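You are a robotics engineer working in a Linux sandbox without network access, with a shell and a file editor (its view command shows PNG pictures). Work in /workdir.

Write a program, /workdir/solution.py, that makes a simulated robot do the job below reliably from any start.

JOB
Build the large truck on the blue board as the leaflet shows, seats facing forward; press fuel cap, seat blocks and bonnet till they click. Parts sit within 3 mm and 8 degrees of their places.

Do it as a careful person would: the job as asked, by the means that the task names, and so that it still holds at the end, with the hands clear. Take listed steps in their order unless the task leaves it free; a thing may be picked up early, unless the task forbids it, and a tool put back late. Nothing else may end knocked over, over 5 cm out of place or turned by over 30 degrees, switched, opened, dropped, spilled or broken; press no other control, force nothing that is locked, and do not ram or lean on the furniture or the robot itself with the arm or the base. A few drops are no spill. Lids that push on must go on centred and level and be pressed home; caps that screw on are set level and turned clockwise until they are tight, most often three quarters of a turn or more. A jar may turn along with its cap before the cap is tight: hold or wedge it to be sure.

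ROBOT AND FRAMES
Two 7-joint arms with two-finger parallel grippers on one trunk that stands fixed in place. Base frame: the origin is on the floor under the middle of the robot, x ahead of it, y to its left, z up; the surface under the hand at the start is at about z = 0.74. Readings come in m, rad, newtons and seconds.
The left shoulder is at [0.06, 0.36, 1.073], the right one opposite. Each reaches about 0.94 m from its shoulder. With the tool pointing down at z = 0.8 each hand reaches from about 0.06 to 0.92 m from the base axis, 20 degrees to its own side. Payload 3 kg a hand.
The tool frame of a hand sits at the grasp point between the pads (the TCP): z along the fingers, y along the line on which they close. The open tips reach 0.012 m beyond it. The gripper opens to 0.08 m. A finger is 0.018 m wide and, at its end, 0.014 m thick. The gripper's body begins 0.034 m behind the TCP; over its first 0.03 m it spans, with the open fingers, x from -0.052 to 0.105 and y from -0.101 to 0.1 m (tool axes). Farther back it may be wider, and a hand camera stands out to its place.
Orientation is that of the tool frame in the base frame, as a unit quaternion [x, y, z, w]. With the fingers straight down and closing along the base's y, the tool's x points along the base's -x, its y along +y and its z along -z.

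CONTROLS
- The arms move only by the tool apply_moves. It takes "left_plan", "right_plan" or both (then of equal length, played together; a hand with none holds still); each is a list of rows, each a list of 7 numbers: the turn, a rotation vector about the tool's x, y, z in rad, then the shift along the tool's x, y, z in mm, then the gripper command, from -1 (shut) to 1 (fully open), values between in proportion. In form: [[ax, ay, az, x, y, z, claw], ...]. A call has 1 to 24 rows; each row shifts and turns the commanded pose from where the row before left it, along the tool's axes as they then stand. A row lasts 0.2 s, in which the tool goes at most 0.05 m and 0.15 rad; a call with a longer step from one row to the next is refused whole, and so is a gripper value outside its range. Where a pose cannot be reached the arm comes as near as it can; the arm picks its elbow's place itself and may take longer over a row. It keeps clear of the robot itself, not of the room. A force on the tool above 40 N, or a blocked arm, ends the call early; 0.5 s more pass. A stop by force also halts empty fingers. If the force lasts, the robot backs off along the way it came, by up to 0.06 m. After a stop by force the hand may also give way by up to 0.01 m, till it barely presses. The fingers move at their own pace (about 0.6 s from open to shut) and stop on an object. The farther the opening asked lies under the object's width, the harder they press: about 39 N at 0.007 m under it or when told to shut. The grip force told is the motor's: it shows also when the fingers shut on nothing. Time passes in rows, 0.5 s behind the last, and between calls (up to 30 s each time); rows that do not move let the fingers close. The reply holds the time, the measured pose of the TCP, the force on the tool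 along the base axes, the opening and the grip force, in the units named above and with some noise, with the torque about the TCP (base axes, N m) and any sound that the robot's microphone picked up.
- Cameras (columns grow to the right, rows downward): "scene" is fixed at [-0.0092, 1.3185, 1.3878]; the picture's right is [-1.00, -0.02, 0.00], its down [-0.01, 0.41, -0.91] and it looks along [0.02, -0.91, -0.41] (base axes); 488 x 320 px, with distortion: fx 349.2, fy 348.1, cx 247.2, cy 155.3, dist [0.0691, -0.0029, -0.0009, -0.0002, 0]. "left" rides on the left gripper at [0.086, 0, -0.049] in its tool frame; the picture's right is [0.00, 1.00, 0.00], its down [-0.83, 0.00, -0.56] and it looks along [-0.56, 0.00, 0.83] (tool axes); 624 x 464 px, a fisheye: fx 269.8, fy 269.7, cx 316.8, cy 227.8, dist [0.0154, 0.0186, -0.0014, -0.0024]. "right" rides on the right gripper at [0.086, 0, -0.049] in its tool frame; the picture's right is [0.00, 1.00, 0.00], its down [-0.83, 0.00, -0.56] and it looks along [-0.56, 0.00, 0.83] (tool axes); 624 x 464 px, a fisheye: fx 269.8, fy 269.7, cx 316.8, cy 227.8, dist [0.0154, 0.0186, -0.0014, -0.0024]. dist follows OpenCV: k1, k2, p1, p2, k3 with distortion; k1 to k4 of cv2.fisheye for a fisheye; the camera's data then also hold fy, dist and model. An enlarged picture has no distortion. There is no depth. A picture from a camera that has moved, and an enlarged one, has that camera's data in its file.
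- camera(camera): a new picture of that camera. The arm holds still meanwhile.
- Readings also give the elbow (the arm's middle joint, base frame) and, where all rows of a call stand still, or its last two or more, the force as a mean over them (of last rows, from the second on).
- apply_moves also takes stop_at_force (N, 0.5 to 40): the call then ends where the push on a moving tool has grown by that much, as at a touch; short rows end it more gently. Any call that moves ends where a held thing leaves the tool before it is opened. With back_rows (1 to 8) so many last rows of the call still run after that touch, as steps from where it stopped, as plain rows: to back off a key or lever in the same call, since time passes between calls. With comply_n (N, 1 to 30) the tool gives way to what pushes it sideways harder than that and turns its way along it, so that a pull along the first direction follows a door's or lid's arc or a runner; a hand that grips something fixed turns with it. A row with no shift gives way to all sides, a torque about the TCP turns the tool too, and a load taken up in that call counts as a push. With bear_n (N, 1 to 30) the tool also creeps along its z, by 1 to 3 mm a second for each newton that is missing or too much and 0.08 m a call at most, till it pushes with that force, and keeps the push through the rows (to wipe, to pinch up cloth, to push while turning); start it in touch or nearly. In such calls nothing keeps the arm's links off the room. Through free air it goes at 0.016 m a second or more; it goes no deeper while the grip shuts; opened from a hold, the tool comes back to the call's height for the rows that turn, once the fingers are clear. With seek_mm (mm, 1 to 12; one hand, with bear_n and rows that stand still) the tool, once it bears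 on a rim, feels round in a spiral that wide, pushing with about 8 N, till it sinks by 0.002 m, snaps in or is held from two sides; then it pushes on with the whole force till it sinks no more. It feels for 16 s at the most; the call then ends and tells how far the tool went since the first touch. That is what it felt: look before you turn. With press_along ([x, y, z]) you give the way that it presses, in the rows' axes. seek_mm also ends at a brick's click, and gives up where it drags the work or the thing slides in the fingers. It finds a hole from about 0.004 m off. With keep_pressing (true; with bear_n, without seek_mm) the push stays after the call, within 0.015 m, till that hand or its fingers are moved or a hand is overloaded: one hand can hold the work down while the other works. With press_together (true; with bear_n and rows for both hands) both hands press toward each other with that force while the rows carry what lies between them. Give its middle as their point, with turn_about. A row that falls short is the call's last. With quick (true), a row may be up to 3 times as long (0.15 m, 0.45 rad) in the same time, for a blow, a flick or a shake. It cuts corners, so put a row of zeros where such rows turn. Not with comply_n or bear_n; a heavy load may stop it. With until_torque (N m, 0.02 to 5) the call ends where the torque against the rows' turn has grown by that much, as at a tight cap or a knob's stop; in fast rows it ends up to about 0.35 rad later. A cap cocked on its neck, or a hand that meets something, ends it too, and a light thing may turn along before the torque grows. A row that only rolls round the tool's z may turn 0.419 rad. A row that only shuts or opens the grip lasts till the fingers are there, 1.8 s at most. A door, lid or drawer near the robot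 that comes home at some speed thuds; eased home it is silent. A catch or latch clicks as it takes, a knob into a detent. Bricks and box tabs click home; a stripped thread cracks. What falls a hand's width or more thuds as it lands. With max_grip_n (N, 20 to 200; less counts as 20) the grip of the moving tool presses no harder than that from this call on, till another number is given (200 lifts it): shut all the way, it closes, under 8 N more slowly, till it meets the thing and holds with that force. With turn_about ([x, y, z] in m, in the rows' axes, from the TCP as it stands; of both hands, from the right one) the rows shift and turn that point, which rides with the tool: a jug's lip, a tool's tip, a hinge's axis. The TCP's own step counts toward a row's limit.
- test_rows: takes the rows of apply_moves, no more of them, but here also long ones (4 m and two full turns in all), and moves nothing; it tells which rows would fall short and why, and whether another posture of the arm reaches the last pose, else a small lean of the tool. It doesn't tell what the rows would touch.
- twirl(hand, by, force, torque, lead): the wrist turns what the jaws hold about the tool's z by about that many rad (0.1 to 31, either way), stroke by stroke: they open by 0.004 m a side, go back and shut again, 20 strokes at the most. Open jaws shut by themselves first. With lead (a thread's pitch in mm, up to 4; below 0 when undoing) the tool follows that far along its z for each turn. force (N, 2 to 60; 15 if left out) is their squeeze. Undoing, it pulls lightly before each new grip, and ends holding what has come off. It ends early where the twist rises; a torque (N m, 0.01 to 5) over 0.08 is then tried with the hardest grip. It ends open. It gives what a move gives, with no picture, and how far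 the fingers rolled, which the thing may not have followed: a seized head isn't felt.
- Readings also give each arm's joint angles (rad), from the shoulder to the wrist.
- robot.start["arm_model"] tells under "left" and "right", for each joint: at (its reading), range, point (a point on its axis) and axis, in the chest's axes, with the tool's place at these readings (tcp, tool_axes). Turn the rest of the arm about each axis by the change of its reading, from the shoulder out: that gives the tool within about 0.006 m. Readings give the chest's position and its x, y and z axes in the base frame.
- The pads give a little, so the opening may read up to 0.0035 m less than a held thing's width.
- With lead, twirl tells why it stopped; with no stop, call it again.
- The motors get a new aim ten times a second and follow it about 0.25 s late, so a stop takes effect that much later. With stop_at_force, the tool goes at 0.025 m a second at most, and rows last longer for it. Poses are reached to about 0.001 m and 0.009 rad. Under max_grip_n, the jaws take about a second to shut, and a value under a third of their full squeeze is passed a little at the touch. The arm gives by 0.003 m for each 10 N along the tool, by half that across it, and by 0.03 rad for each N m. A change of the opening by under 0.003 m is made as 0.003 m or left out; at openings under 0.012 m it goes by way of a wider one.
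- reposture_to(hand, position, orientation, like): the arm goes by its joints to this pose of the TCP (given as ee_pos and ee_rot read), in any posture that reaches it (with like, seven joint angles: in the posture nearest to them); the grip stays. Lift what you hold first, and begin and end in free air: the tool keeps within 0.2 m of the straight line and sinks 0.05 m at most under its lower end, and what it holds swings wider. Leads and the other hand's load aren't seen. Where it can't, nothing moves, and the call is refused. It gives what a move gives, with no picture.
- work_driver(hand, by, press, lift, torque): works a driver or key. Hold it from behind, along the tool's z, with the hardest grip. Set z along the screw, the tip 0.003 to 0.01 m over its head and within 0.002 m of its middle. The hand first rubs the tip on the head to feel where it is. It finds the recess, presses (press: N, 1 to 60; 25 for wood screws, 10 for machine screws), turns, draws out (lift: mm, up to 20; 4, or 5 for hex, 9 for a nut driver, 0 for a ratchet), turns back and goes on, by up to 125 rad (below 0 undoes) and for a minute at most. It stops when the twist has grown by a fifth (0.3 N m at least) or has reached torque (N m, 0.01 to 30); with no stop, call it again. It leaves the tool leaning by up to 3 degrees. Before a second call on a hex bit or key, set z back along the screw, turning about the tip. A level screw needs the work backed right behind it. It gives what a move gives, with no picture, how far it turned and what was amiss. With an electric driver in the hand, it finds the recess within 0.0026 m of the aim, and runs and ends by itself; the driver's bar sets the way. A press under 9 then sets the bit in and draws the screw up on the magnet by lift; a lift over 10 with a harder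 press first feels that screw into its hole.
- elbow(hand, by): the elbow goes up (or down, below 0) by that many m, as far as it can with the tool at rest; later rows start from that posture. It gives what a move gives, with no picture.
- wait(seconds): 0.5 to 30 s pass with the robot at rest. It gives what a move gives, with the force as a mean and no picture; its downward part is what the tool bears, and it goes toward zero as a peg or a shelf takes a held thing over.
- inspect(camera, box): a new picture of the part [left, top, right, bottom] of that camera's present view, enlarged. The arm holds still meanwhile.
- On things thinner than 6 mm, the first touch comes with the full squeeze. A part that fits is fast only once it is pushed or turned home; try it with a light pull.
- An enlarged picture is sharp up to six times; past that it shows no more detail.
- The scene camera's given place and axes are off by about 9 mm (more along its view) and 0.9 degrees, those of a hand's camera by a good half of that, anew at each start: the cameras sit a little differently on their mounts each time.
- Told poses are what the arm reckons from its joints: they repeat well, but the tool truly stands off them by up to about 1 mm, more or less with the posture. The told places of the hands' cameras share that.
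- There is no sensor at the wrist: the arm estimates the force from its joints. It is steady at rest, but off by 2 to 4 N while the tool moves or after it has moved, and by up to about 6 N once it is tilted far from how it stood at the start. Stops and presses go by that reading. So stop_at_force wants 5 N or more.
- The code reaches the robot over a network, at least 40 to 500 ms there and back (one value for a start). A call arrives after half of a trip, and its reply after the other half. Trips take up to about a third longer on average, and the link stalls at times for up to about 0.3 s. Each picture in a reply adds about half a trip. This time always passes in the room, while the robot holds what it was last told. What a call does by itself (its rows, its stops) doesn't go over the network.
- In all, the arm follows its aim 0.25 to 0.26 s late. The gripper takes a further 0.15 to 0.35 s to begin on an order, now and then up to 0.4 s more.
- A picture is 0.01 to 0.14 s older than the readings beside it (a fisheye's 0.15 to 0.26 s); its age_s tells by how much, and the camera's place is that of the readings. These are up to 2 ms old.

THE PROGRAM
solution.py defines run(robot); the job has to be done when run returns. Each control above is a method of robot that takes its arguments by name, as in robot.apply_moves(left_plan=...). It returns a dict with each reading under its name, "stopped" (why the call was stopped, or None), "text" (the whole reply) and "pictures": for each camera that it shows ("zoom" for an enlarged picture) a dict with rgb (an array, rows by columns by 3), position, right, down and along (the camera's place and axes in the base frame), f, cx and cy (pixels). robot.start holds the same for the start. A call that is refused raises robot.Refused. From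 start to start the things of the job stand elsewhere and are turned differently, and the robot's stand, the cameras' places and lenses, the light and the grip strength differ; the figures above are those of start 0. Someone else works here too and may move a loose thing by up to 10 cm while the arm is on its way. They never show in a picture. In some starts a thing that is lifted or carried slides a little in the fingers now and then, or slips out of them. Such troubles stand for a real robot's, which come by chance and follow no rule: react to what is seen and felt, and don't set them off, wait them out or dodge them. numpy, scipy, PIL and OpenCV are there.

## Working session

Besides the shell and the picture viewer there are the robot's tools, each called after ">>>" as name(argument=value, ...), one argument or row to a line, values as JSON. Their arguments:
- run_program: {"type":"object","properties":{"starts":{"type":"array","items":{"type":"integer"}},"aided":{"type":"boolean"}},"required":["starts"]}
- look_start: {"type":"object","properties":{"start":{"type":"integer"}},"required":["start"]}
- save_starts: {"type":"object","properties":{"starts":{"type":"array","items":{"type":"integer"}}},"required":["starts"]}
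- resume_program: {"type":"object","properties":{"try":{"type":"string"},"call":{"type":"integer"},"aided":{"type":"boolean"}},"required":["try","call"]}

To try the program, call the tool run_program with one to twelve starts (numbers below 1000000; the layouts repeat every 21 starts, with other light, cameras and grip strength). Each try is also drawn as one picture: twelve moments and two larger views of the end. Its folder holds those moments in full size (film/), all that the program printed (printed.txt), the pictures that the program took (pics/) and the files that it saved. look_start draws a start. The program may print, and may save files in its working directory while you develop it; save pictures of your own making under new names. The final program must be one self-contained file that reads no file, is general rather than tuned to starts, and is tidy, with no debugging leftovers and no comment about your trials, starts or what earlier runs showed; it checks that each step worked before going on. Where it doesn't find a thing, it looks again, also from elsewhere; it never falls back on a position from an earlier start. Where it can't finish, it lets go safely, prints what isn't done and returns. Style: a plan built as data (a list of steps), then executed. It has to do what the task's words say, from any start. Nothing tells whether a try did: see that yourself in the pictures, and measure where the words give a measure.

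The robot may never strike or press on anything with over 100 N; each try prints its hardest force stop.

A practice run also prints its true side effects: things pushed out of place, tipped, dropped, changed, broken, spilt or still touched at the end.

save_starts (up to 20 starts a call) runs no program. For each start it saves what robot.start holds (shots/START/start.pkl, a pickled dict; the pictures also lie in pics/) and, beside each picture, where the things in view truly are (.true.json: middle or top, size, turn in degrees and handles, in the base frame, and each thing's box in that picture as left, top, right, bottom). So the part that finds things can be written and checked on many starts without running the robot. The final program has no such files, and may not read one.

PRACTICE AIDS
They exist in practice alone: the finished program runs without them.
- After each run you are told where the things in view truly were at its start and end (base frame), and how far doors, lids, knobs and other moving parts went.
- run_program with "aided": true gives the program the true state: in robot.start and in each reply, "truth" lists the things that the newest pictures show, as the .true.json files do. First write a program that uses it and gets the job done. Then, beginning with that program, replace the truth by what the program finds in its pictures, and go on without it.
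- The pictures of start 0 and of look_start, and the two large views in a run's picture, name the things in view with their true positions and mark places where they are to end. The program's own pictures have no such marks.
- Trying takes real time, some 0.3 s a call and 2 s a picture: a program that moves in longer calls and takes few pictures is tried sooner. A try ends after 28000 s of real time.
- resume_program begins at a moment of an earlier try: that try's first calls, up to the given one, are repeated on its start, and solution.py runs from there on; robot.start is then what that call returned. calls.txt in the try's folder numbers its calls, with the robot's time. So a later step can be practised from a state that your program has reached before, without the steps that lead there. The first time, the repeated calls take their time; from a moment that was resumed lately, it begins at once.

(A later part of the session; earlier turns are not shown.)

```bash
cd /workdir; cat src/h_grasps.py
```

```text
# ---------------------------------------------------------------- choosing a grasp

ROUND_KINDS = ("fuel cap", "spare tyre", "roof")
APPROACH_GAP, RELEASE_GAP, NARROWEST = 7 * MM, 4 * MM, 14 * MM
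STANDOFF, RUN_UP, MOST_LEAN = 35 * MM, 100 * MM, np.radians(70)
SHUT_TIPS = layers((8, 13.5, 10), (9.5, 25, -21))
MEETING_SPOTS = [(0, -110), (230, -30), (-200, -30), (0, 60)]
SKEWS = sorted(itertools.product((0, -12, 12, -25, 25), (0, -8, 8, -16, 16, -24, 24)), key=norm)
BROAD = 4
TOOL_AXES = [np.array([(-side, 0, 0), (0, 0, 1), (0, side, 0)]) for side in SIDES]


def pinches(shape, view):
    """Grasps that come in along the y of a frame and close along its z, as (point, width, cost)."""
    under, top, first = shape.raster(inverse(view))
    middle = round(moved(inverse(view), shape.centre)[0] / MM) - first[0]
    for x in range(middle % 4, len(top), 4):
        strip, pad = slice(max(0, x - 10), x + 11), slice(max(0, x - 8), x + 9)
        start = np.isfinite(top[strip]).any(0).argmax()
        for tip in start + np.array([4, 6, 8, 10, 13, 16, 20, 25]):
            low, high = under[strip, :tip + 1].min(), top[strip, :tip + 1].max()
            touch = np.argwhere((under[pad, :tip] < low + 0.35 * MM) & (top[pad, :tip] > high - 0.35 * MM))
            touch = touch[touch[:, 1] > tip - 21] + [pad.start, 0]
            if len(touch) >= 12 and high - low < FULL_OPENING - APPROACH_GAP:
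                contact = moved(view, np.r_[(touch.mean(0) + first) * MM, (low + high) / 2])
                cost = (4 / norm(touch.std(0))) ** 2 + ((touch[:, 0].mean() - x) / 6) ** 2
                cost += (5 / (tip - touch[:, 1].min())) ** 2
                cost += (norm((contact - shape.centre)[:2]) / (16 * MM)) ** 2
                yield np.r_[(first + [x, tip]) * MM - [0, TIP], (low + high) / 2], high - low, cost


@functools.lru_cache(None)
def grasps(kind):
    """The tool's poses on a part that hold it firmly; for each the width, a cost and the number of its rotation."""
    shape, found = SHAPES[kind], []
    axes = [at(yaw=yaw, roll=90) for yaw in range(0, 180, 15 if kind in ROUND_KINDS else 90)] + [at()]
    for number, view in enumerate(axis @ spin for axis in axes for spin in SPINS):
        for point, width, cost in pinches(shape, view):
            for flip, rotation in enumerate(TOOL_AXES):
                pose = view @ frame(point, rotation)
                if cost < 6 and PALM.distance(moved(inverse(pose), shape.hull_points)).min() > 5 * MM:
                    found.append((pose, width, cost, 2 * number + flip))
    return [np.array(column) for column in zip(*found)]


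def gape_for(width):
    """The opening with which the fingers come in; it is wider for a thin panel, which may lean."""
    return np.where(width < THIN, 20 * MM, np.maximum(NARROWEST, width + APPROACH_GAP))


def stance_costs(relief, poses, openings):
    """How much the tool leans and how tight it is for the hand to come and go; infinite where it cannot."""
    lean = np.arccos(np.clip(-poses[:, 2, 2], -1, 1))
    costs = np.where(lean < MOST_LEAN, (lean / 0.8) ** 2, np.inf)
    for chunk in np.array_split(np.flatnonzero(np.isfinite(costs)), 1 + len(poses) // 1000):
        fingers = finger_points(np.maximum(openings[chunk], NARROWEST * (openings[chunk] > 0)))
        finger_room = np.min([relief.room(moved(backed(poses[chunk], way), fingers)) for way in (0, 0.012, 0.024)], 0)
        palm_room = np.min([relief.room(moved(backed(poses[chunk], way), PALM_POINTS)) for way in (0, STANDOFF)], 0)
        costs[chunk] += np.interp(finger_room, [1, 2, 4, 8], [2.0, 0.8, 0.2, 0], left=np.inf)
        costs[chunk] += np.interp(palm_room, [4, 8, 20], [2.5, 0.8, 0], left=np.inf)
    return costs


def reach_costs(scene, relief, arm, poses):
    """How awkward it is for an arm to work at poses and to draw back from them."""
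    joints, awkward = arm.solve(np.vstack([poses, shifted(backed(poses, STANDOFF), 0.04 * UP)]))
    awkward[~scene.arm_is_clear(arm, joints, relief)] = np.inf
    return awkward.reshape(2, -1).max(0) + 4 * np.maximum(0, -arm.side * poses[:, 1, 3])


def cheapest(costs, count, groups=None, each=1):
    """The numbers of the lowest finite costs, best first, with only so many from each group."""
    order = np.argsort(costs)[:np.isfinite(costs).sum()]
    if groups is not None:
        by_group = np.argsort(groups[order], kind="stable")
        members = groups[order][by_group]
        order = order[np.sort(by_group[np.arange(len(order)) - np.searchsorted(members, members) < each])]
    return order[:count]


def pick_costs(relief, part, tools, openings):
    """The stance costs of taking a lying part. Beside a flat panel the fingertips may come down to the ground."""
    return stance_costs(relief, backed(tools, 2 * MM * (part.kind in STAND_POSES)), openings)


def with_reach(scene, relief, arm, tools, costs, rotations):
    """The costs of some poses for one arm, whose awkwardness is judged once for each rotation."""
    best, awkward = cheapest(costs, len(costs), rotations), np.full(rotations.max(initial=0) + 1, np.inf)
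    if len(best):
        awkward[rotations[best]] = reach_costs(scene, relief, arm, tools[best])
    return costs + awkward[rotations]


@dataclass
class Grip:
    """An arm's hold on a part: the tool's pose in the part's frame and the width held.

    The fingers may come in askew, by a yaw and a roll and with some extra opening; they turn the part as they shut.
    """
    arm: Arm
    grasp: np.ndarray
    width: float
    skew: tuple = (0, 0)
    extra: float = 0.0

    @property
    def approach(self):
        return self.grasp @ at(yaw=self.skew[0], roll=self.skew[1])

    @property
    def gape(self):
        return float(gape_for(self.width)) + self.extra


@dataclass
class Move:
    """A way to take a part to a target pose: in one grip, or in two with a pose where it changes hands."""
    part: Part
    target: np.ndarray
    cost: float
    grips: list
    meeting: np.ndarray = None


def direct_moves(scene, relief, part, picks, targets):
    """For each arm, given its costs of picking the part, the best move in one grip."""
    poses, widths, _, rotations = grasps(part.kind)
    usable = np.flatnonzero(np.isfinite(picks).any(0))
    target, grasp = np.repeat(np.arange(len(targets)), len(usable)), np.tile(usable, len(targets))
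    tools = targets[target] @ poses[grasp]
    for arm, costs in zip(scene.arms, picks[:, grasp] + stance_costs(relief, tools, widths[grasp] + RELEASE_GAP)):
        order = cheapest(costs, 300, 1000 * target + rotations[grasp])
        if len(order):
            total = costs[order] + reach_costs(scene, relief, arm, tools[order])
            best = order[total.argmin()]
            yield Move(part, targets[target[best]], total.min(), [Grip(arm, poses[grasp[best]], widths[grasp[best]])])


def share_part(grip, poses, widths):
    """Which of some grasps leave room for a hand that has the part already, as one comes and the other goes."""
    fits = poses[:, :3, 2] @ grip.grasp[:3, 2] < 0.55
    fingers = finger_points(widths + APPROACH_GAP / 2)[:, ::3]
    palms = np.broadcast_to(PALM_POINTS[::2], (len(poses), *PALM_POINTS[::2].shape))
    for going, coming in ((0, 0), (0, 0.02), (0.02, 0), (0, 0.05), (0.05, 0)):
        for points, margin in ((fingers, 3 * MM), (palms, 8 * MM)):
            for shape, pose in hand_bodies(backed(grip.grasp, going), grip.width + APPROACH_GAP / 2)[::-1]:
                placed = moved(inverse(pose) @ backed(poses[fits], coming), points[fits])
                fits[fits] = shape.distance(placed).min(1) > margin
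    return fits


def meeting_pose(scene, relief, part, grips):
    """The best pose in the air for a part to change hands at, and its cost."""
    first, second = (grip.grasp[:3, 2] for grip in sorted(grips, key=lambda grip: grip.arm.side))
    level = Rotation.align_vectors([(0, 1, 0), -UP], [unit(first - second), unit(first + second + 1e-6)], [100, 1])[0]
    rotations = np.array([at(yaw=yaw, pitch=pitch)[:3, :3] for yaw in (-40, -20, 0, 20, 40)
                          for pitch in range(-90, 91, 30)]) @ level.as_matrix()
    centres = moved(scene.site, np.array([(x, y, z) for x, y in MEETING_SPOTS for z in (150, 200)]) * MM)
    meetings = frame(centres[:, None] - rotations @ part.shape.centre, rotations).reshape(-1, 4, 4)
    floor = scene.site[2, 3]
    costs = 8 * (meetings[:, 2, 3] - floor) + 2 * (relief.height(meetings[:, :3, 3]) > floor + 0.025)
    links = []
    for grip in grips:
        poses = meetings @ grip.grasp
        costs += np.where(relief.room(moved(poses, PALM_POINTS[::3])) < 20, np.inf, (1 + poses[:, 2, 2]) ** 2)
        joints, awkward = grip.arm.solve(np.vstack([poses, backed(poses, RUN_UP + 20 * MM)]))
        awkward[~scene.arm_is_clear(grip.arm, joints, relief)] = np.inf
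        joints, drawn_back = np.split(joints, 2)
        costs += np.where(np.abs(joints - drawn_back).max(1) < 1.2, awkward.reshape(2, -1).max(0), np.inf)
        links.append(grip.arm.links(joints))
    costs[norm(links[0][:, :, None] - links[1][:, None]).min((1, 2)) < 2 * LINK_RADIUS + 0.05] = np.inf
    return meetings[costs.argmin()], costs.min()


def passing_moves(scene, relief, part, offers, target, breadth):
    """Moves that begin with one of some (cost, grip) offers of one arm and end in the other hand."""
    if not offers:
        return
    (poses, widths, costs, rotations), taker = grasps(part.kind), offers[0][1].arm.other
    costs = costs + stance_costs(relief, target @ poses, widths + RELEASE_GAP)
    costs = with_reach(scene, relief, taker, target @ poses, costs, rotations)
    places, most, pairs = cheapest(costs, 200 * breadth, rotations, 8 * breadth), 6 * breadth, {}
    poses, widths, costs, rotations = poses[places], widths[places], costs[places], rotations[places]
    for cost, grip in sorted(offers, key=lambda offer: offer[0]):
        fits = cost + costs < sorted([np.inf] * most + [total for total, _ in pairs.values()])[most - 1]
        fits[fits] = share_part(grip, poses[fits], widths[fits])
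        for k in cheapest(np.where(fits, costs, np.inf), 3 * breadth, rotations):
            turns = grip.grasp[:3, :3].tobytes(), rotations[k]
            if cost + costs[k] < pairs.get(turns, [np.inf])[0]:
                pairs[turns] = cost + costs[k], [grip, Grip(taker, poses[k], widths[k])]
    for total, grips in sorted(pairs.values(), key=lambda pair: pair[0])[:most]:
        meeting, cost = meeting_pose(scene, relief, part, grips)
        yield Move(part, target, total + cost, grips, meeting)


def best_of(moves):
    return min((move for move in moves if move and np.isfinite(move.cost)), key=lambda move: move.cost, default=None)


def steep_grasps(part, each):
    """The numbers of the best grasps that come from above, with so many for each rotation."""
    poses, _, costs, rotations = grasps(part.kind)
    return cheapest(np.where((part.pose @ poses)[:, 2, 2] < -0.65, costs, np.inf), 20 * each, rotations, each)


def skewed_offers(scene, relief, part, skew, count):
    """For each arm, a list of its best grips from above with the fingers askew, as (cost, grip)."""
    poses, widths, costs, rotations = (column[steep_grasps(part, 60)] for column in grasps(part.kind))
    turn = at(yaw=skew[0], roll=skew[1])
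    extras = np.tan(np.radians(np.abs(skew))) @ [21 * MM, 26 * MM] + widths * (1 / turn[1, 1] - 1)
    openings, tools = gape_for(widths) + extras, part.pose @ poses @ turn
    costs = costs + norm(skew) / 5 + pick_costs(relief, part, tools, openings)
    costs[openings >= FULL_OPENING] = np.inf
    for arm in scene.arms:
        totals = with_reach(scene, relief, arm, tools, costs, rotations)
        yield [(totals[k], Grip(arm, poses[k], widths[k], skew, extras[k])) for k in cheapest(totals, count)]


def best_move(scene, part, places, broadly=False):
    """The best way to take a lying part to any of some places on the truck; None if there is none.

    A change of hands is looked for if one grip is awkward; broadly, if asked, when nothing else will do.
    """
    poses, widths, costs, rotations = grasps(part.kind)
    relief, tools, targets = scene.relief(part), part.pose @ poses, scene.truck @ places
    costs = costs + pick_costs(relief, part, tools, gape_for(widths))
    picks = np.array([with_reach(scene, relief, arm, tools, costs, rotations) for arm in scene.arms])

    def handovers(breadth, more_offers):
        for arm, totals, *more in zip(scene.arms, picks, *more_offers):
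            best = cheapest(totals, 150 * breadth, rotations, 8 * breadth)
            offers = sum(more, [(totals[k], Grip(arm, poses[k], widths[k])) for k in best])
            yield from passing_moves(scene, relief, part, offers, targets[0], breadth)

    move = best_of(direct_moves(scene, relief, part, picks, targets))
    if move is None or move.cost > 10:
        move = best_of([move, *handovers(1, [])])
    if move is None and broadly:
        whole = scene.relief()
        move = best_of(handovers(BROAD, [skewed_offers(scene, whole, part, skew, 100) for skew in SKEWS[1:]]))
    return move


def onward_move(scene, arm, places):
    """The best way to go on with a part as it is held now; each failure speaks more for a new grip."""
    grip, relief, targets = Grip(arm, inverse(arm.hold), arm.width), scene.relief(), scene.truck @ places
    costs = stance_costs(relief, targets @ grip.grasp, np.full(len(targets), arm.width + RELEASE_GAP))
    costs += reach_costs(scene, relief, arm, targets @ grip.grasp) + 3 * arm.load.failures
    return best_of([Move(arm.load, targets[costs.argmin()], costs.min(), [grip]),
                    *passing_moves(scene, relief, arm.load, [(3, grip)], targets[0], BROAD)])


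def any_grip(scene, part, ignored=None):
    """The best grip for just lifting a part, with the fingers askew if there is no other room; else None."""
    reliefs, best = (scene.relief(part, ignored), scene.relief(ignored)), (np.inf, None)
    for skew in SKEWS:
        if norm(skew) / 5 < best[0]:
            best = min(sum(skewed_offers(scene, reliefs[any(skew)], part, skew, 1), [best]), key=lambda offer: offer[0])
    return best[1]


def way_from_under(scene, arm):
    """The shortest free level shift that leaves nothing over a held part; None if it needs none or has none."""
    body, hand = moved(arm.load_pose, arm.load.shape.hull_points), moved(arm.pose, finger_points(arm.opening))
    things, relief = [(shape, inverse(pose)) for shape, pose in scene.obstacles(arm.load)], scene.relief()

    def is_covered(shift):
        places = [(shape, moved(back, body + shift), moved(back, 100 * UP)) for shape, back in things]
        return any(shape.hides(near[shape.distance(near) > 3 * MM], sky, 2.5 * MM).any() for shape, near, sky in places)

    def inside(shift):
        return np.any([shape.distance(moved(back, body + shift)) < -MM for shape, back in things], 0).mean()

    ways, caught = [spin[:3, 0] for spin in SPINS] if is_covered(0) else [], inside(0) + 0.01
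    for distance in np.arange(4, 50, 4) * MM:
        ways = [way for way in ways if inside(distance * way) < caught and relief.room(hand + distance * way)]
        for way in ways:
            if not is_covered(distance * way):
                return distance * way
    return None


def free_slides(scene, part):
    """The level shifts, one for each direction, that a part can slide by and then be grasped, with their costs."""
    (poses, widths, costs, _), steep, relief = grasps(part.kind), steep_grasps(part, 12), scene.relief(part)
    level = part.pose[:3, np.abs(part.pose[2, :3]).argmin()]
    openings = gape_for(widths[steep]) + 6 * MM
    for spin in SPINS:
        shifts = np.arange(0, 0.101, 0.01)[:, None] * unit(spin[:3, :3] @ level * [1, 1, 0])
        body = moved(shifted(part.pose, shifts), part.shape.skin)
        blocked = (relief.height(body) > body[..., 2] + 2 * MM).mean(1)
        outside = BOARD.distance(moved(inverse(scene.site), np.r_[part.centre[:2], scene.site[2, 3]] + shifts))
        free = np.logical_and.accumulate(blocked < blocked[0] + 0.004) & (outside < max(5 * MM, outside[0]))
        shifts = shifts[free][2:]
        stances = [pick_costs(relief, part, shifted(part.pose, shift) @ poses[steep], openings) for shift in shifts]
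        totals = [(costs[steep] + stance).min() + 20 * norm(shift) for shift, stance in zip(shifts, stances)]
        if np.isfinite(totals).any():
            yield shifts[np.argmin(totals)], min(totals)


def first_touch(part, tools, direction):
    """How far the shut fingers go from some poses until they meet a part, and how badly they would push it there."""
    every = max(1, len(part.shape.skin) // 1000)
    points, normals = moved(part.pose, part.shape.skin[::every]), part.shape.skin_normals[::every] @ part.pose[:3, :3].T
    falls = (direction @ tools[:, :3, :3] @ SHUT_TIPS.planes[:, :3].T)[:, None]
    crossing = SHUT_TIPS.heights(moved(inverse(tools), points)) / np.where(np.abs(falls) < 1e-6, 1e-6, falls)
    enters, leaves = np.where(falls > -1e-6, crossing, -1).max(-1), np.where(falls > -1e-6, 1, crossing).min(-1)
    ways = np.where(enters < leaves, enters, np.inf)
    patch = ways <= ways.min(1, keepdims=True) + 2.5 * MM
    patch = patch / patch.sum(1, keepdims=True)
    facing = unit(patch @ normals * [1, 1, 0]) @ -direction
    aside = (patch @ points - points.mean(0)) @ np.cross(UP, direction)
    return ways.min(1), 30 * (1 - facing) + (aside / (4 * MM)) ** 2


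def best_push(scene, part):
    """An arm, and the first and last pose of its shut fingers, to push a part to where it can be grasped; else None."""
    whole, rest, fingers = scene.relief(), scene.relief(part), finger_points(0.0)
    body, choices = moved(part.pose, part.shape.skin), [(np.inf, None)]
    floor, top = np.percentile(body[:, 2], (0, 90))
    levels = np.arange(floor + 2 * MM, max(top - 3 * MM, floor + 3 * MM), 4 * MM)
    tips = np.array([(*body.mean(0)[:2], level) for level in levels])
    for shift, cost in free_slides(scene, part):
        direction, heading = unit(shift), np.degrees(np.arctan2(shift[1], shift[0]))
        rotations = np.array([pointing(heading + yaw, pitch)
                              for yaw in range(0, 360, 90) for pitch in (0, -15, 15, -30, 30)])
        lowest = TIP * rotations[..., 2] * [1, 1, 0] + (rotations[:, 2] @ fingers.T).min(1)[:, None] * UP
        middles = frame(tips[:, None] - lowest, rotations).reshape(-1, 4, 4)
        backs = -np.arange(0, part.shape.radius + 0.04, 2 * MM)[:, None] * direction
        free = [whole.room(moved(shifted(middles, back), fingers)) >= 2 for back in backs]
        firsts = shifted(middles, backs[np.argmax(free, 0)])
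        run_ups, totals = first_touch(part, firsts, direction)
        usable = (run_ups > 0) & (run_ups < 0.03)
        firsts, ways = firsts[usable], shift + run_ups[usable, None] * direction
        totals = cost + totals[usable] + 60 * (firsts[:, 2, 3] - floor)
        path = [shifted(firsts, share * ways) for share in np.linspace(0, 1, 6)]
        totals += np.max([stance_costs(rest, poses, np.zeros(len(poses))) for poses in path], 0)
        best = cheapest(totals, 20)
        for arm in scene.arms if len(best) else ():
            ends = firsts[best], shifted(firsts[best], ways[best])
            reached = totals[best] + sum(reach_costs(scene, rest, arm, poses) for poses in ends)
            choices.append((reached.min(), (arm, *(poses[reached.argmin()] for poses in ends))))
    log("best push", min(choice[0] for choice in choices))  #dev
    return min(choices, key=lambda choice: choice[0])[1]


def free_place(scene, arm):
    """A pose on the board, well away from everything, to lay down what a hand holds; None if there is none.

    A panel is given room to fall over, and nothing is put back where it was if that can be helped.
    """
    relief, shape, floor = scene.relief(), arm.load.shape, scene.site[2, 3]
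    spots = moved(scene.site, np.array([(x, y, 0) for x in range(-400, 401, 10) for y in range(-170, 101, 10)]) * MM)
    flats = ((relief.heights < floor + level).astype(np.uint8) for level in (3 * MM, 50 * MM))
    low, tall = (cv2.distanceTransform(flat, cv2.DIST_L2, 3).ravel()[relief.cells(spots)] for flat in flats)
    spare = np.minimum(low, moved(inverse(scene.site), spots)[:, 1] / MM - TABLE_EDGE) - shape.radius / MM
    wanted = 90 if arm.load.kind in STAND_POSES else 25
    costs = np.where(spare > 0, 0.1 * np.maximum(0, wanted - spare) + 0.04 * np.maximum(0, 125 - tall), np.inf)
    costs += 4 * (norm(spots - moved(arm.load.taken_from, shape.centre)) < 0.08)
    best = cheapest(costs, 30, (spots[:, :2] // 0.04 @ [100, 1]).astype(int))
    if not len(best):
        return None
    spins = np.array(SPINS[::2])[:, :3, :3]
    rotations = np.vstack([spins @ arm.load_pose[:3, :3], spins @ DOWN @ arm.hold[:3, :3]])
    centres = spots[best, None] - ((shape.corners - shape.centre) @ rotations[:, 2].T).min(0)[:, None] * UP
    places = frame(centres - rotations @ shape.centre, rotations).reshape(-1, 4, 4)
    tools = shifted(places, 2 * MM * UP) @ inverse(arm.hold)
    costs = (costs[best, None] + np.repeat([0, 4], len(spins))).ravel() + reach_costs(scene, relief, arm, tools)
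    costs += stance_costs(relief, tools, np.full(len(tools), arm.opening + 2 * APPROACH_GAP))
    return places[costs.argmin()] if np.isfinite(costs.min()) else None
```

```bash
cd /workdir; cat src/i_skills.py
```

```text
# ---------------------------------------------------------------- taking a part

def stand_of(scene, part):
    """The upright pose of a part that is in its stand, else None."""
    stands = [scene.site @ pose for pose in STAND_POSES.get(part.kind, ())]
    return next((stand for stand in stands if norm(moved(stand, part.shape.centre) - part.centre) < 9 * MM), None)


def refit(scene, part, views):
    """Brings a lying part's pose up to date; it counts as lost if the newest view should show it and does not.

    A part in its stand is taken to be upright: the fingers right it, and only then does it slide out.
    """
    if len(visible_edges(views[-1], part.shape, part.pose, scene.obstacles(part))) < 0.1 * len(part.shape.points):
        log("HIDDEN", part.kind)  #dev
        return
    stand = stand_of(scene, part)
    result = best_fit(scene, views[-1:], part, [part.pose] if stand is None else stand @ LEANS)
    log("refit", part.kind, result.score, result.pose is not None and difference(result.pose, part.pose) * 1e3)  #dev
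    if result.score < FAIR_FIT:
        part.lose(part.centre)
        raise Trouble(f"the {part.kind} was not where it had been")
    if len(views) > 1 and stand is None:
        result = fit(views, part.shape, part.pose, scene.obstacles(part), 2.5 * MM, slack=(4 * MM, 0.2))
        log("  joint", result.score, difference(result.pose, part.pose) * 1e3, rep(inverse(scene.site) @ result.pose))  #dev
    part.pose = result.pose
    stand = stand_of(scene, part)
    part.pose = result.pose if stand is None else stand


def tell_way_up(scene, part, views):
    """Tries a part on its other sides, which may look much alike, and keeps the pose that explains most."""
    shape, starts = part.shape, [part.pose]
    for turn in QUARTER_TURNS:
        pose = part.pose @ frame(shape.centre - turn @ shape.centre, turn)
        bottom, new_bottom = (moved(each, shape.corners)[:, 2].min() for each in (part.pose, pose))
        pose = shifted(pose, (bottom - new_bottom) * UP)
        if all(apart(part.kind, pose, other) > 3 * MM for other in starts):
            starts.append(pose)
    fits = [fit(views, shape, pose, scene.obstacles(part), 3 * MM, (3 * MM, 0.15)) for pose in starts]
    explained = np.array([(result.score - FAIR_FIT) * result.count for result in fits])
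    if explained.max() > 1.1 * max(0, explained[0]) + 5:
        log("OTHER WAY UP", part.kind, explained, rep(inverse(scene.site) @ fits[explained.argmax()].pose))  #dev
        part.pose = fits[explained.argmax()].pose


def measure(scene, part):
    """Looks at a lying part, from two sides unless it is in its stand, and returns the views."""
    views = [close_look(scene, part)]
    refit(scene, part, views)
    if stand_of(scene, part) is None:
        views.append(close_look(scene, part, unit(views[0].eye - part.centre)))
        tell_way_up(scene, part, views)
        refit(scene, part, views)
    return views


def close_on(grip, part, pose):
    """Goes in from the stand-off and shuts the fingers on a part at a pose."""
    arm, goal = grip.arm, pose @ grip.approach
    arm.feel(goal, force=10, step=5 * MM, via=backed(goal, STANDOFF - 4 * MM))
    if arm.is_at(goal, 2.5 * MM):
        arm.shut_on(grip.width)
        slip = difference(inverse(goal) @ arm.pose, np.eye(4)) * [1, 0, 1, 0, 1, 0]
        log("closed", arm.opening * 1e3, grip.width * 1e3, slip * 1e3, arm.reading("grip_force"))  #dev
        if arm.grips(grip.width) and arm.opening < grip.width + grip.extra + 2.5 * MM:
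            arm.load, arm.width, part.pose = part, grip.width, None
            arm.hold = inverse(grip.grasp @ nudge(slip, np.zeros(3)))
            return
        arm.open_to(grip.gape)
    arm.misses.append(goal)
    arm.glide(backed(arm.pose, STANDOFF))
    raise Trouble(f"the {arm.hand} hand did not get hold of the {part.kind}")


def let_go(arm, gap=RELEASE_GAP):
    """Opens the fingers a little and draws them back."""
    arm.open_to(max(NARROWEST, max(arm.width, arm.opening) + gap))
    arm.load = arm.hold = None
    arm.feel(backed(arm.pose, 15 * MM), force=15, step=5 * MM)
    arm.glide(backed(arm.pose, STANDOFF - 15 * MM))


def draw_up(arm, height):
    """Lifts a held part by feel. If it sticks it is set back and let go, so that nothing is lifted with it."""
    part, start = arm.load, arm.pose
    stopped = height > MM and arm.feel(shifted(start, height * UP), force=min(18, 9 + 2 * part.failures), step=3 * MM)
    if not arm.grips(arm.width):
        raise Trouble(f"the {part.kind} slipped out of the fingers")
    if stopped:
        arm.feel(start, step=2 * MM)
        part.pose = arm.load_pose
        let_go(arm)
        raise Trouble(f"the {part.kind} stuck")


def pick_up(scene, grip, part, views):
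    arm = grip.arm
    arm.open_to(grip.gape)
    scene.travel(arm, backed(part.pose @ grip.approach, STANDOFF))
    refit(scene, part, [*views, scene.look(arm, part.centre, field_for(part))])
    part.taken_from = part.pose
    close_on(grip, part, part.pose)
    shift = way_from_under(scene, arm)
    if shift is not None:
        log("from under", shift * 1e3)  #dev
        arm.feel(shifted(arm.pose, shift + 1.5 * MM * UP), step=3 * MM)
    draw_up(arm, scene.way_up(arm))


def put_down(scene, arm):
    """Lays what a hand holds on a free spot of the board."""
    part, place = arm.load, free_place(scene, arm)
    if place is None:
        raise Trouble(f"there is no free spot for the {part.kind}")
    log("put down", part.kind, rep(inverse(scene.site) @ place))  #dev
    scene.travel(arm, shifted(place, 12 * MM * UP) @ inverse(arm.hold))
    arm.feel(shifted(place, -6 * MM * UP) @ inverse(arm.hold), step=2.5 * MM)
    part.pose = arm.load_pose
    let_go(arm, 2 * APPROACH_GAP)
    scene.rise_clear(arm)


def push(scene, part, arm, first, last):
    """Slides a part along with the shut fingertips, and finds it again."""
    log("push", part.kind, arm.hand, rep(inverse(scene.site) @ first), difference(last, first)[:3] * 1e3)  #dev
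    arm.open_to(0)
    scene.travel(arm, first)
    arm.feel(last, step=4 * MM)
    part.pose = shifted(part.pose, arm.pose[:3, 3] - first[:3, 3])
    arm.glide(shifted(arm.pose, 6 * MM * unit(first[:3, 3] - last[:3, 3])), settle=0)
    scene.rise_clear(arm)
    point, part.pose = part.centre, None
    search_near(scene, point)


def make_room(scene, part, views):
    """Lifts a part that is hard to get at into the open; else moves a neighbour away, or pushes the part out."""
    grip = any_grip(scene, part)
    if grip is not None:
        log("aside", part.kind, grip.arm.hand, grip.width * 1e3, grip.extra * 1e3, rep(grip.grasp).round())  #dev
        pick_up(scene, grip, part, views)
        put_down(scene, grip.arm)
        return
    neighbours = [other for other in scene.lying() if other is not part and not other.built
                  and norm(other.centre - part.centre) < other.shape.radius + 0.12
                  and stand_of(scene, other) is None and any_grip(scene, other)]
    neighbours.sort(key=lambda other: norm(other.centre - part.centre))
    in_the_way = [other for other in neighbours if any_grip(scene, part, other)]
    way_out = None if in_the_way else best_push(scene, part)
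    if way_out is not None:
        push(scene, part, *way_out)
    elif neighbours:
        neighbour = (in_the_way + neighbours)[0]
        make_room(scene, neighbour, measure(scene, neighbour))
    else:
        raise Trouble(f"there is no way to grasp the {part.kind}")


# ---------------------------------------------------------------- a part in the hand

HOLD_SPREAD = np.array([1.0 * MM, 0.5 * MM, 1.0 * MM, 0.012, 0.03, 0.012])
SLIDES = np.array([at(x, 0, z, pitch=pitch) for pitch in (0, -9, 9, -20, 20)
                   for x, z in ((0, 0), (0, 4), (0, 8), (0, -4), (4, 0), (-4, 0), (5, 5), (-5, 5))])


def fit_load(scene, arm, views):
    """Learns from views how the part sits in the fingers, searching wider if it seems to have slid."""
    part, axes = arm.load, np.kron(np.eye(2), arm.pose[:3, :3])
    obstacles, slack = scene.obstacles(part), axes / HOLD_SPREAD ** 2 @ axes.T
    result = fit(views, part.shape, arm.load_pose, obstacles, 3 * MM, slack)
    log("load", part.kind, result.score, result.count, difference(inverse(arm.pose) @ result.pose, arm.hold) * 1e3)  #dev
    if result.score < 0.3 or apart(part.kind, result.pose, arm.load_pose) > 2.5 * MM:
        starts = arm.pose @ SLIDES @ arm.hold
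        slid = max((fit(views, part.shape, start, obstacles, 4 * MM, slack / 9) for start in starts),
                   key=lambda other: other.score)
        log("  slid?", slid.score, slid.count, difference(inverse(arm.pose) @ slid.pose, arm.hold) * 1e3)  #dev
        result = slid if slid.score > 1.1 * result.score else result
    if result.score > 0.7 * FAIR_FIT:
        arm.hold = inverse(arm.pose) @ result.pose


def post_observer(scene, arm, unlike=None):
    """Puts the free hand's camera where it sees the held part from the side; tells whether that worked."""
    shape, pose, relief = arm.load.shape, arm.load_pose, scene.relief()
    points, centre = moved(pose, shape.points[::max(1, len(shape.points) // 60)]), moved(pose, shape.centre)

    def rate(eyes):
        shows, sight = relief.shows(points, eyes), unit(eyes - centre)
        for body, place in arm.bodies():
            near, far = moved(inverse(place), points), moved(inverse(place), eyes)
            shows &= ~np.array([body.hides(near, eye, 0.0) for eye in far])
        same = 0 if unlike is None else 6 * np.maximum(0, sight @ unlike - 0.6) / 0.4
        edge_on = np.interp(np.abs(sight @ arm.pose[:3, 1]), (0, 0.35, 1), (9, 3.25, 0))
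        return 8 * (1 - shows.mean(1)) + edge_on + same

    try:
        scene.take_vantage([arm.other], centre, 0.27, rate)
    except Trouble:
        return False
    return True


def views_of(scene, arm, part, pose, observed):
    """Views of a part from a hand and from the observing hand, both true to the truck."""
    centre = moved(pose, part.shape.centre)
    views = [scene.look(arm.other, centre, field_for(part) + 0.02)] if observed else []
    truck, own = scene.truck, scene.look(arm, centre, field_for(part))
    for view in views:
        view.pose = scene.truck @ inverse(truck) @ view.pose
        view.blockers = arm.other.blockers()
    return [*views, own]


def pass_over(scene, move):
    """Hands the part from the first grip to the second."""
    (giver, taker), part = move.grips, move.part
    taker.arm.open_to(taker.gape)
    scene.travel(giver.arm, move.meeting @ inverse(giver.arm.hold))
    scene.travel(taker.arm, backed(giver.arm.load_pose @ taker.grasp, RUN_UP), gaps=[10 * MM])
    taker.arm.glide(backed(giver.arm.load_pose @ taker.grasp, STANDOFF + 0.01))
    views = views_of(scene, taker.arm, part, giver.arm.load_pose, observed=True)
    fit_load(scene, giver.arm, views)
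    result = fit(views[-1:], part.shape, giver.arm.load_pose, [], 2 * MM, slack=(MM, 0.004))
    log("pass", result.score, result.count, difference(result.pose, giver.arm.load_pose) * 1e3)  #dev
    held = Grip(giver.arm, inverse(giver.arm.hold), giver.width)
    has_slid = apart(part.kind, giver.arm.hold, inverse(giver.grasp)) > 2.5 * MM
    if has_slid and not share_part(held, taker.grasp[None], np.array([taker.width])):
        taker.arm.glide(backed(taker.arm.pose, 0.06))
        raise Trouble(f"the {part.kind} slid in the fingers")
    close_on(taker, part, result.pose)
    let_go(giver.arm)
    giver.arm.glide(backed(giver.arm.pose, 0.06))


# ---------------------------------------------------------------- fitting a part

MISFITS = np.array([at(), at(z=3), at(z=6), *(at(z=3, pitch=tilt * side) for tilt in (9, 20, 32) for side in SIDES),
                    *(at(z=3, roll=9 * side) for side in SIDES)])


def clear_height(scene, arm, target, margin):
    """How high over its target a held part and the fingers are clear of everything, by a margin in millimetres."""
    heights, skin = np.arange(0, 0.1, MM), moved(arm.hold, arm.load.shape.skin)
    tools = shifted(target @ inverse(arm.hold), heights[:, None] * UP)
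    points = moved(tools, np.vstack([scene.hand_points(arm), skin]))
    return heights[np.argmax(scene.relief().room(points) >= margin)]


class Insertion:
    """Brings a held part into its place, which is given in the truck's frame."""

    def __init__(self, scene, arm, place, step):
        self.scene, self.arm, self.part, self.place = scene, arm, arm.load, place
        self.clicks, self.swerve = step.clicks, step.swerve
        self.first_hold, self.observed = arm.hold, False
        self.clear, mouth = (clear_height(scene, arm, self.target, margin) for margin in (4, 1))
        self.entry = mouth + 3 * MM if mouth < self.clear - 15 * MM else self.clear

    @property
    def target(self):
        return self.scene.truck @ self.place

    @property
    def height(self):
        return self.arm.load_pose[2, 3] - self.target[2, 3]

    def tool(self, height):
        swerve = self.scene.truck[:3, 0] * self.swerve * (height > self.entry + MM)
        return shifted(self.target, height * UP + swerve) @ inverse(self.arm.hold)

    def sight(self):
        arm = self.arm
        fit_load(self.scene, arm, views_of(self.scene, arm, self.part, arm.load_pose, self.observed))
        log("line up", difference(arm.load_pose, self.target) * 1e3)  #dev
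        if apart(self.part.kind, arm.hold, self.first_hold) > 4 * MM:
            if np.isinf(stance_costs(self.scene.relief(), self.tool(MM)[None], np.array([arm.width + RELEASE_GAP]))):
                raise Trouble(f"the {self.part.kind} slid in the fingers")

    def line_up(self, height):
        """Looks and corrects while coming down, so that the joints do not reverse before the part enters."""
        for _ in range(3):
            self.arm.feel(self.tool(height), via=self.tool(height + 6 * MM))
            self.sight()
            if self.arm.is_at(self.tool(height), 1.6 * MM):
                return
            self.arm.glide(self.tool(max(self.height, height + 10 * MM)), settle=0)

    def is_in(self):
        log("height", difference(self.arm.load_pose, self.target) * 1e3, self.arm.reading("force"))  #dev
        return self.height < 3.5 * MM or self.arm.has_clicked() if self.clicks else self.height < 2.5 * MM

    def lower(self, may_seek):
        """Comes down until the part touches, if need be again a little to either side; tells whether it has gone in."""
        arm = self.arm
        arm.feel(self.tool(-5 * MM), force=6, step=1.5 * MM, via=self.tool(self.entry - 1.5 * MM))
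        if not self.is_in():
            arm.feel(shifted(arm.pose, -(self.height + 5 * MM) * UP), force=11, step=MM)
        for aside in np.outer(SIDES, MM * unit(np.cross(arm.pose[:3, 1], UP))):
            if not self.is_in():
                over, under = (shifted(self.tool(height), aside) for height in (self.height + 3 * MM, -5 * MM))
                arm.feel(under, step=1.5 * MM, via=over)
        if may_seek and not self.is_in():
            arm.seek(9)
            arm.ease_off()
        return self.is_in()

    def run(self):
        """Puts the part in, and presses it if it has to click; tells whether it has clicked."""
        scene, arm = self.scene, self.arm
        scene.travel(arm, self.tool(self.clear + 10 * MM))
        arm.sounds.clear()
        for attempt in range(4):
            if attempt != 1:
                unlike = unit(arm.other.pose[:3, 3] - arm.pose[:3, 3]) if attempt else None
                self.observed = post_observer(scene, arm, unlike)
            self.sight()
            for height in sorted({self.clear, self.entry}, reverse=True):
                self.line_up(height)
            if self.lower(may_seek=attempt > 0):
                return self.clicks and press(arm)
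            draw_up(arm, self.clear + 10 * MM - self.height)
        raise Trouble(f"the {self.part.kind} did not go in")


def press(arm):
    """Presses down slowly, harder each time, until something clicks or slides; tells whether it clicked."""
    start = arm.pose[2, 3]
    for force in (18, 27):
        if not arm.has_clicked() and arm.pose[2, 3] > start - 5 * MM:
            arm.feel(shifted(arm.pose, -(7 * MM + 1.4 * GIVE * force) * UP), force, step=0.8 * MM)
            arm.ease_off()
    return arm.has_clicked()


def press_on_top(scene, part):
    """Presses a part home with the shut fingertips; tells whether it clicked."""
    top = moved(part.pose, np.r_[0, 0, part.shape.high[2]]) + TIP * UP
    rotations = np.array([pointing(yaw, pitch) for yaw in range(0, 360, 30) for pitch in (0, -15, 15)])
    poses, relief = frame(top, rotations), scene.relief(part)
    stance = stance_costs(relief, poses, np.zeros(len(poses)))
    costs = np.array([stance + reach_costs(scene, relief, arm, poses) for arm in scene.arms])
    if np.isinf(costs.min()):
        return False
    arm, pose = scene.arms[costs.argmin() // len(poses)], poses[costs.argmin() % len(poses)]
    arm.open_to(0)
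    scene.travel(arm, shifted(pose, 10 * MM * UP))
    arm.sounds.clear()
    arm.feel(shifted(pose, -8 * MM * UP), step=2 * MM)
    clicked = press(arm)
    scene.rise_clear(arm)
    return clicked


def place_like(scene, step, pose):
    """Of the equally good ways to fill a step's place, the one that is turned most like a pose."""
    return step.places[norm(difference(scene.truck @ step.places, pose)[:, 3:]).argmin()]


def is_in_place(scene, step, pose):
    """Whether a pose is that of a step's place, or just short of its click."""
    targets, centre = scene.truck @ step.places, SHAPES[step.kind].centre
    offset, turn = moved(pose, centre) - moved(targets[0], centre), norm(difference(targets, pose)[:, 3:]).min()
    if step.kind in ("fuel cap", "spare tyre"):
        turn = np.arccos(min(1.0, np.abs(targets[:, :3, 2] @ pose[:3, 2]).max()))
    return norm(offset * [1, 1, 0.55 if step.clicks else 1]) < 2.5 * MM and turn < np.radians(6)


def confirm(scene, part, step, views=None):
    """Makes sure by sight that a part sits in its place. In doubt it looks again from two good sides.

    A wooden part has to fit better than the others, since the truck's own colour and edges mimic it.
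    """
    least = FAIR_FIT * (1.2 if part.shape.colour == "wood" else 0.75)
    for views in [views] * bool(views) + [None]:
        if views is None:
            views = [close_look(scene, part)]
            views.append(close_look(scene, part, unit(views[0].eye - part.centre)))
        target = scene.truck @ place_like(scene, step, part.pose)
        right = best_fit(scene, views, part, [target], 1.5 * MM, (MM, 0.02))
        other = best_fit(scene, views, part, [part.pose, *(target @ MISFITS)], 3 * MM)
        result = other if other.score > 1.15 * right.score else right
        log("CHECK", part.kind, right.score, other.score, result.count, result.pose is not None and difference(result.pose, target) * 1e3)  #dev
        if result.score > least and is_in_place(scene, step, result.pose):
            part.pose = result.pose
            return
    if result.score < least:
        part.lose(part.centre)
        raise Trouble(f"the {part.kind} did not stay in its place")
    part.pose = result.pose
    raise Trouble(f"the {part.kind} sits badly")


def count_as_built(scene, part, step):
    part.pose, part.built = scene.truck @ place_like(scene, step, part.pose), True


def deliver(scene, move, step):
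    """Fits a part that has been picked up, lets go of it and makes sure that it has clicked or sits right."""
    part, arm = move.part, move.grips[-1].arm
    if move.meeting is not None:
        pass_over(scene, move)
    insertion = Insertion(scene, arm, place_like(scene, step, move.target), step)
    clicked = insertion.run()
    part.pose = insertion.target if clicked else arm.load_pose
    part.built = clicked
    let_go(arm)
    views = None if clicked else views_of(scene, arm, part, part.pose, insertion.observed)
    scene.rise_clear(arm)
    if not clicked:
        confirm(scene, part, step, views)
        if step.clicks and not press_on_top(scene, part):
            raise Trouble(f"the {part.kind} did not click")
    count_as_built(scene, part, step)
```

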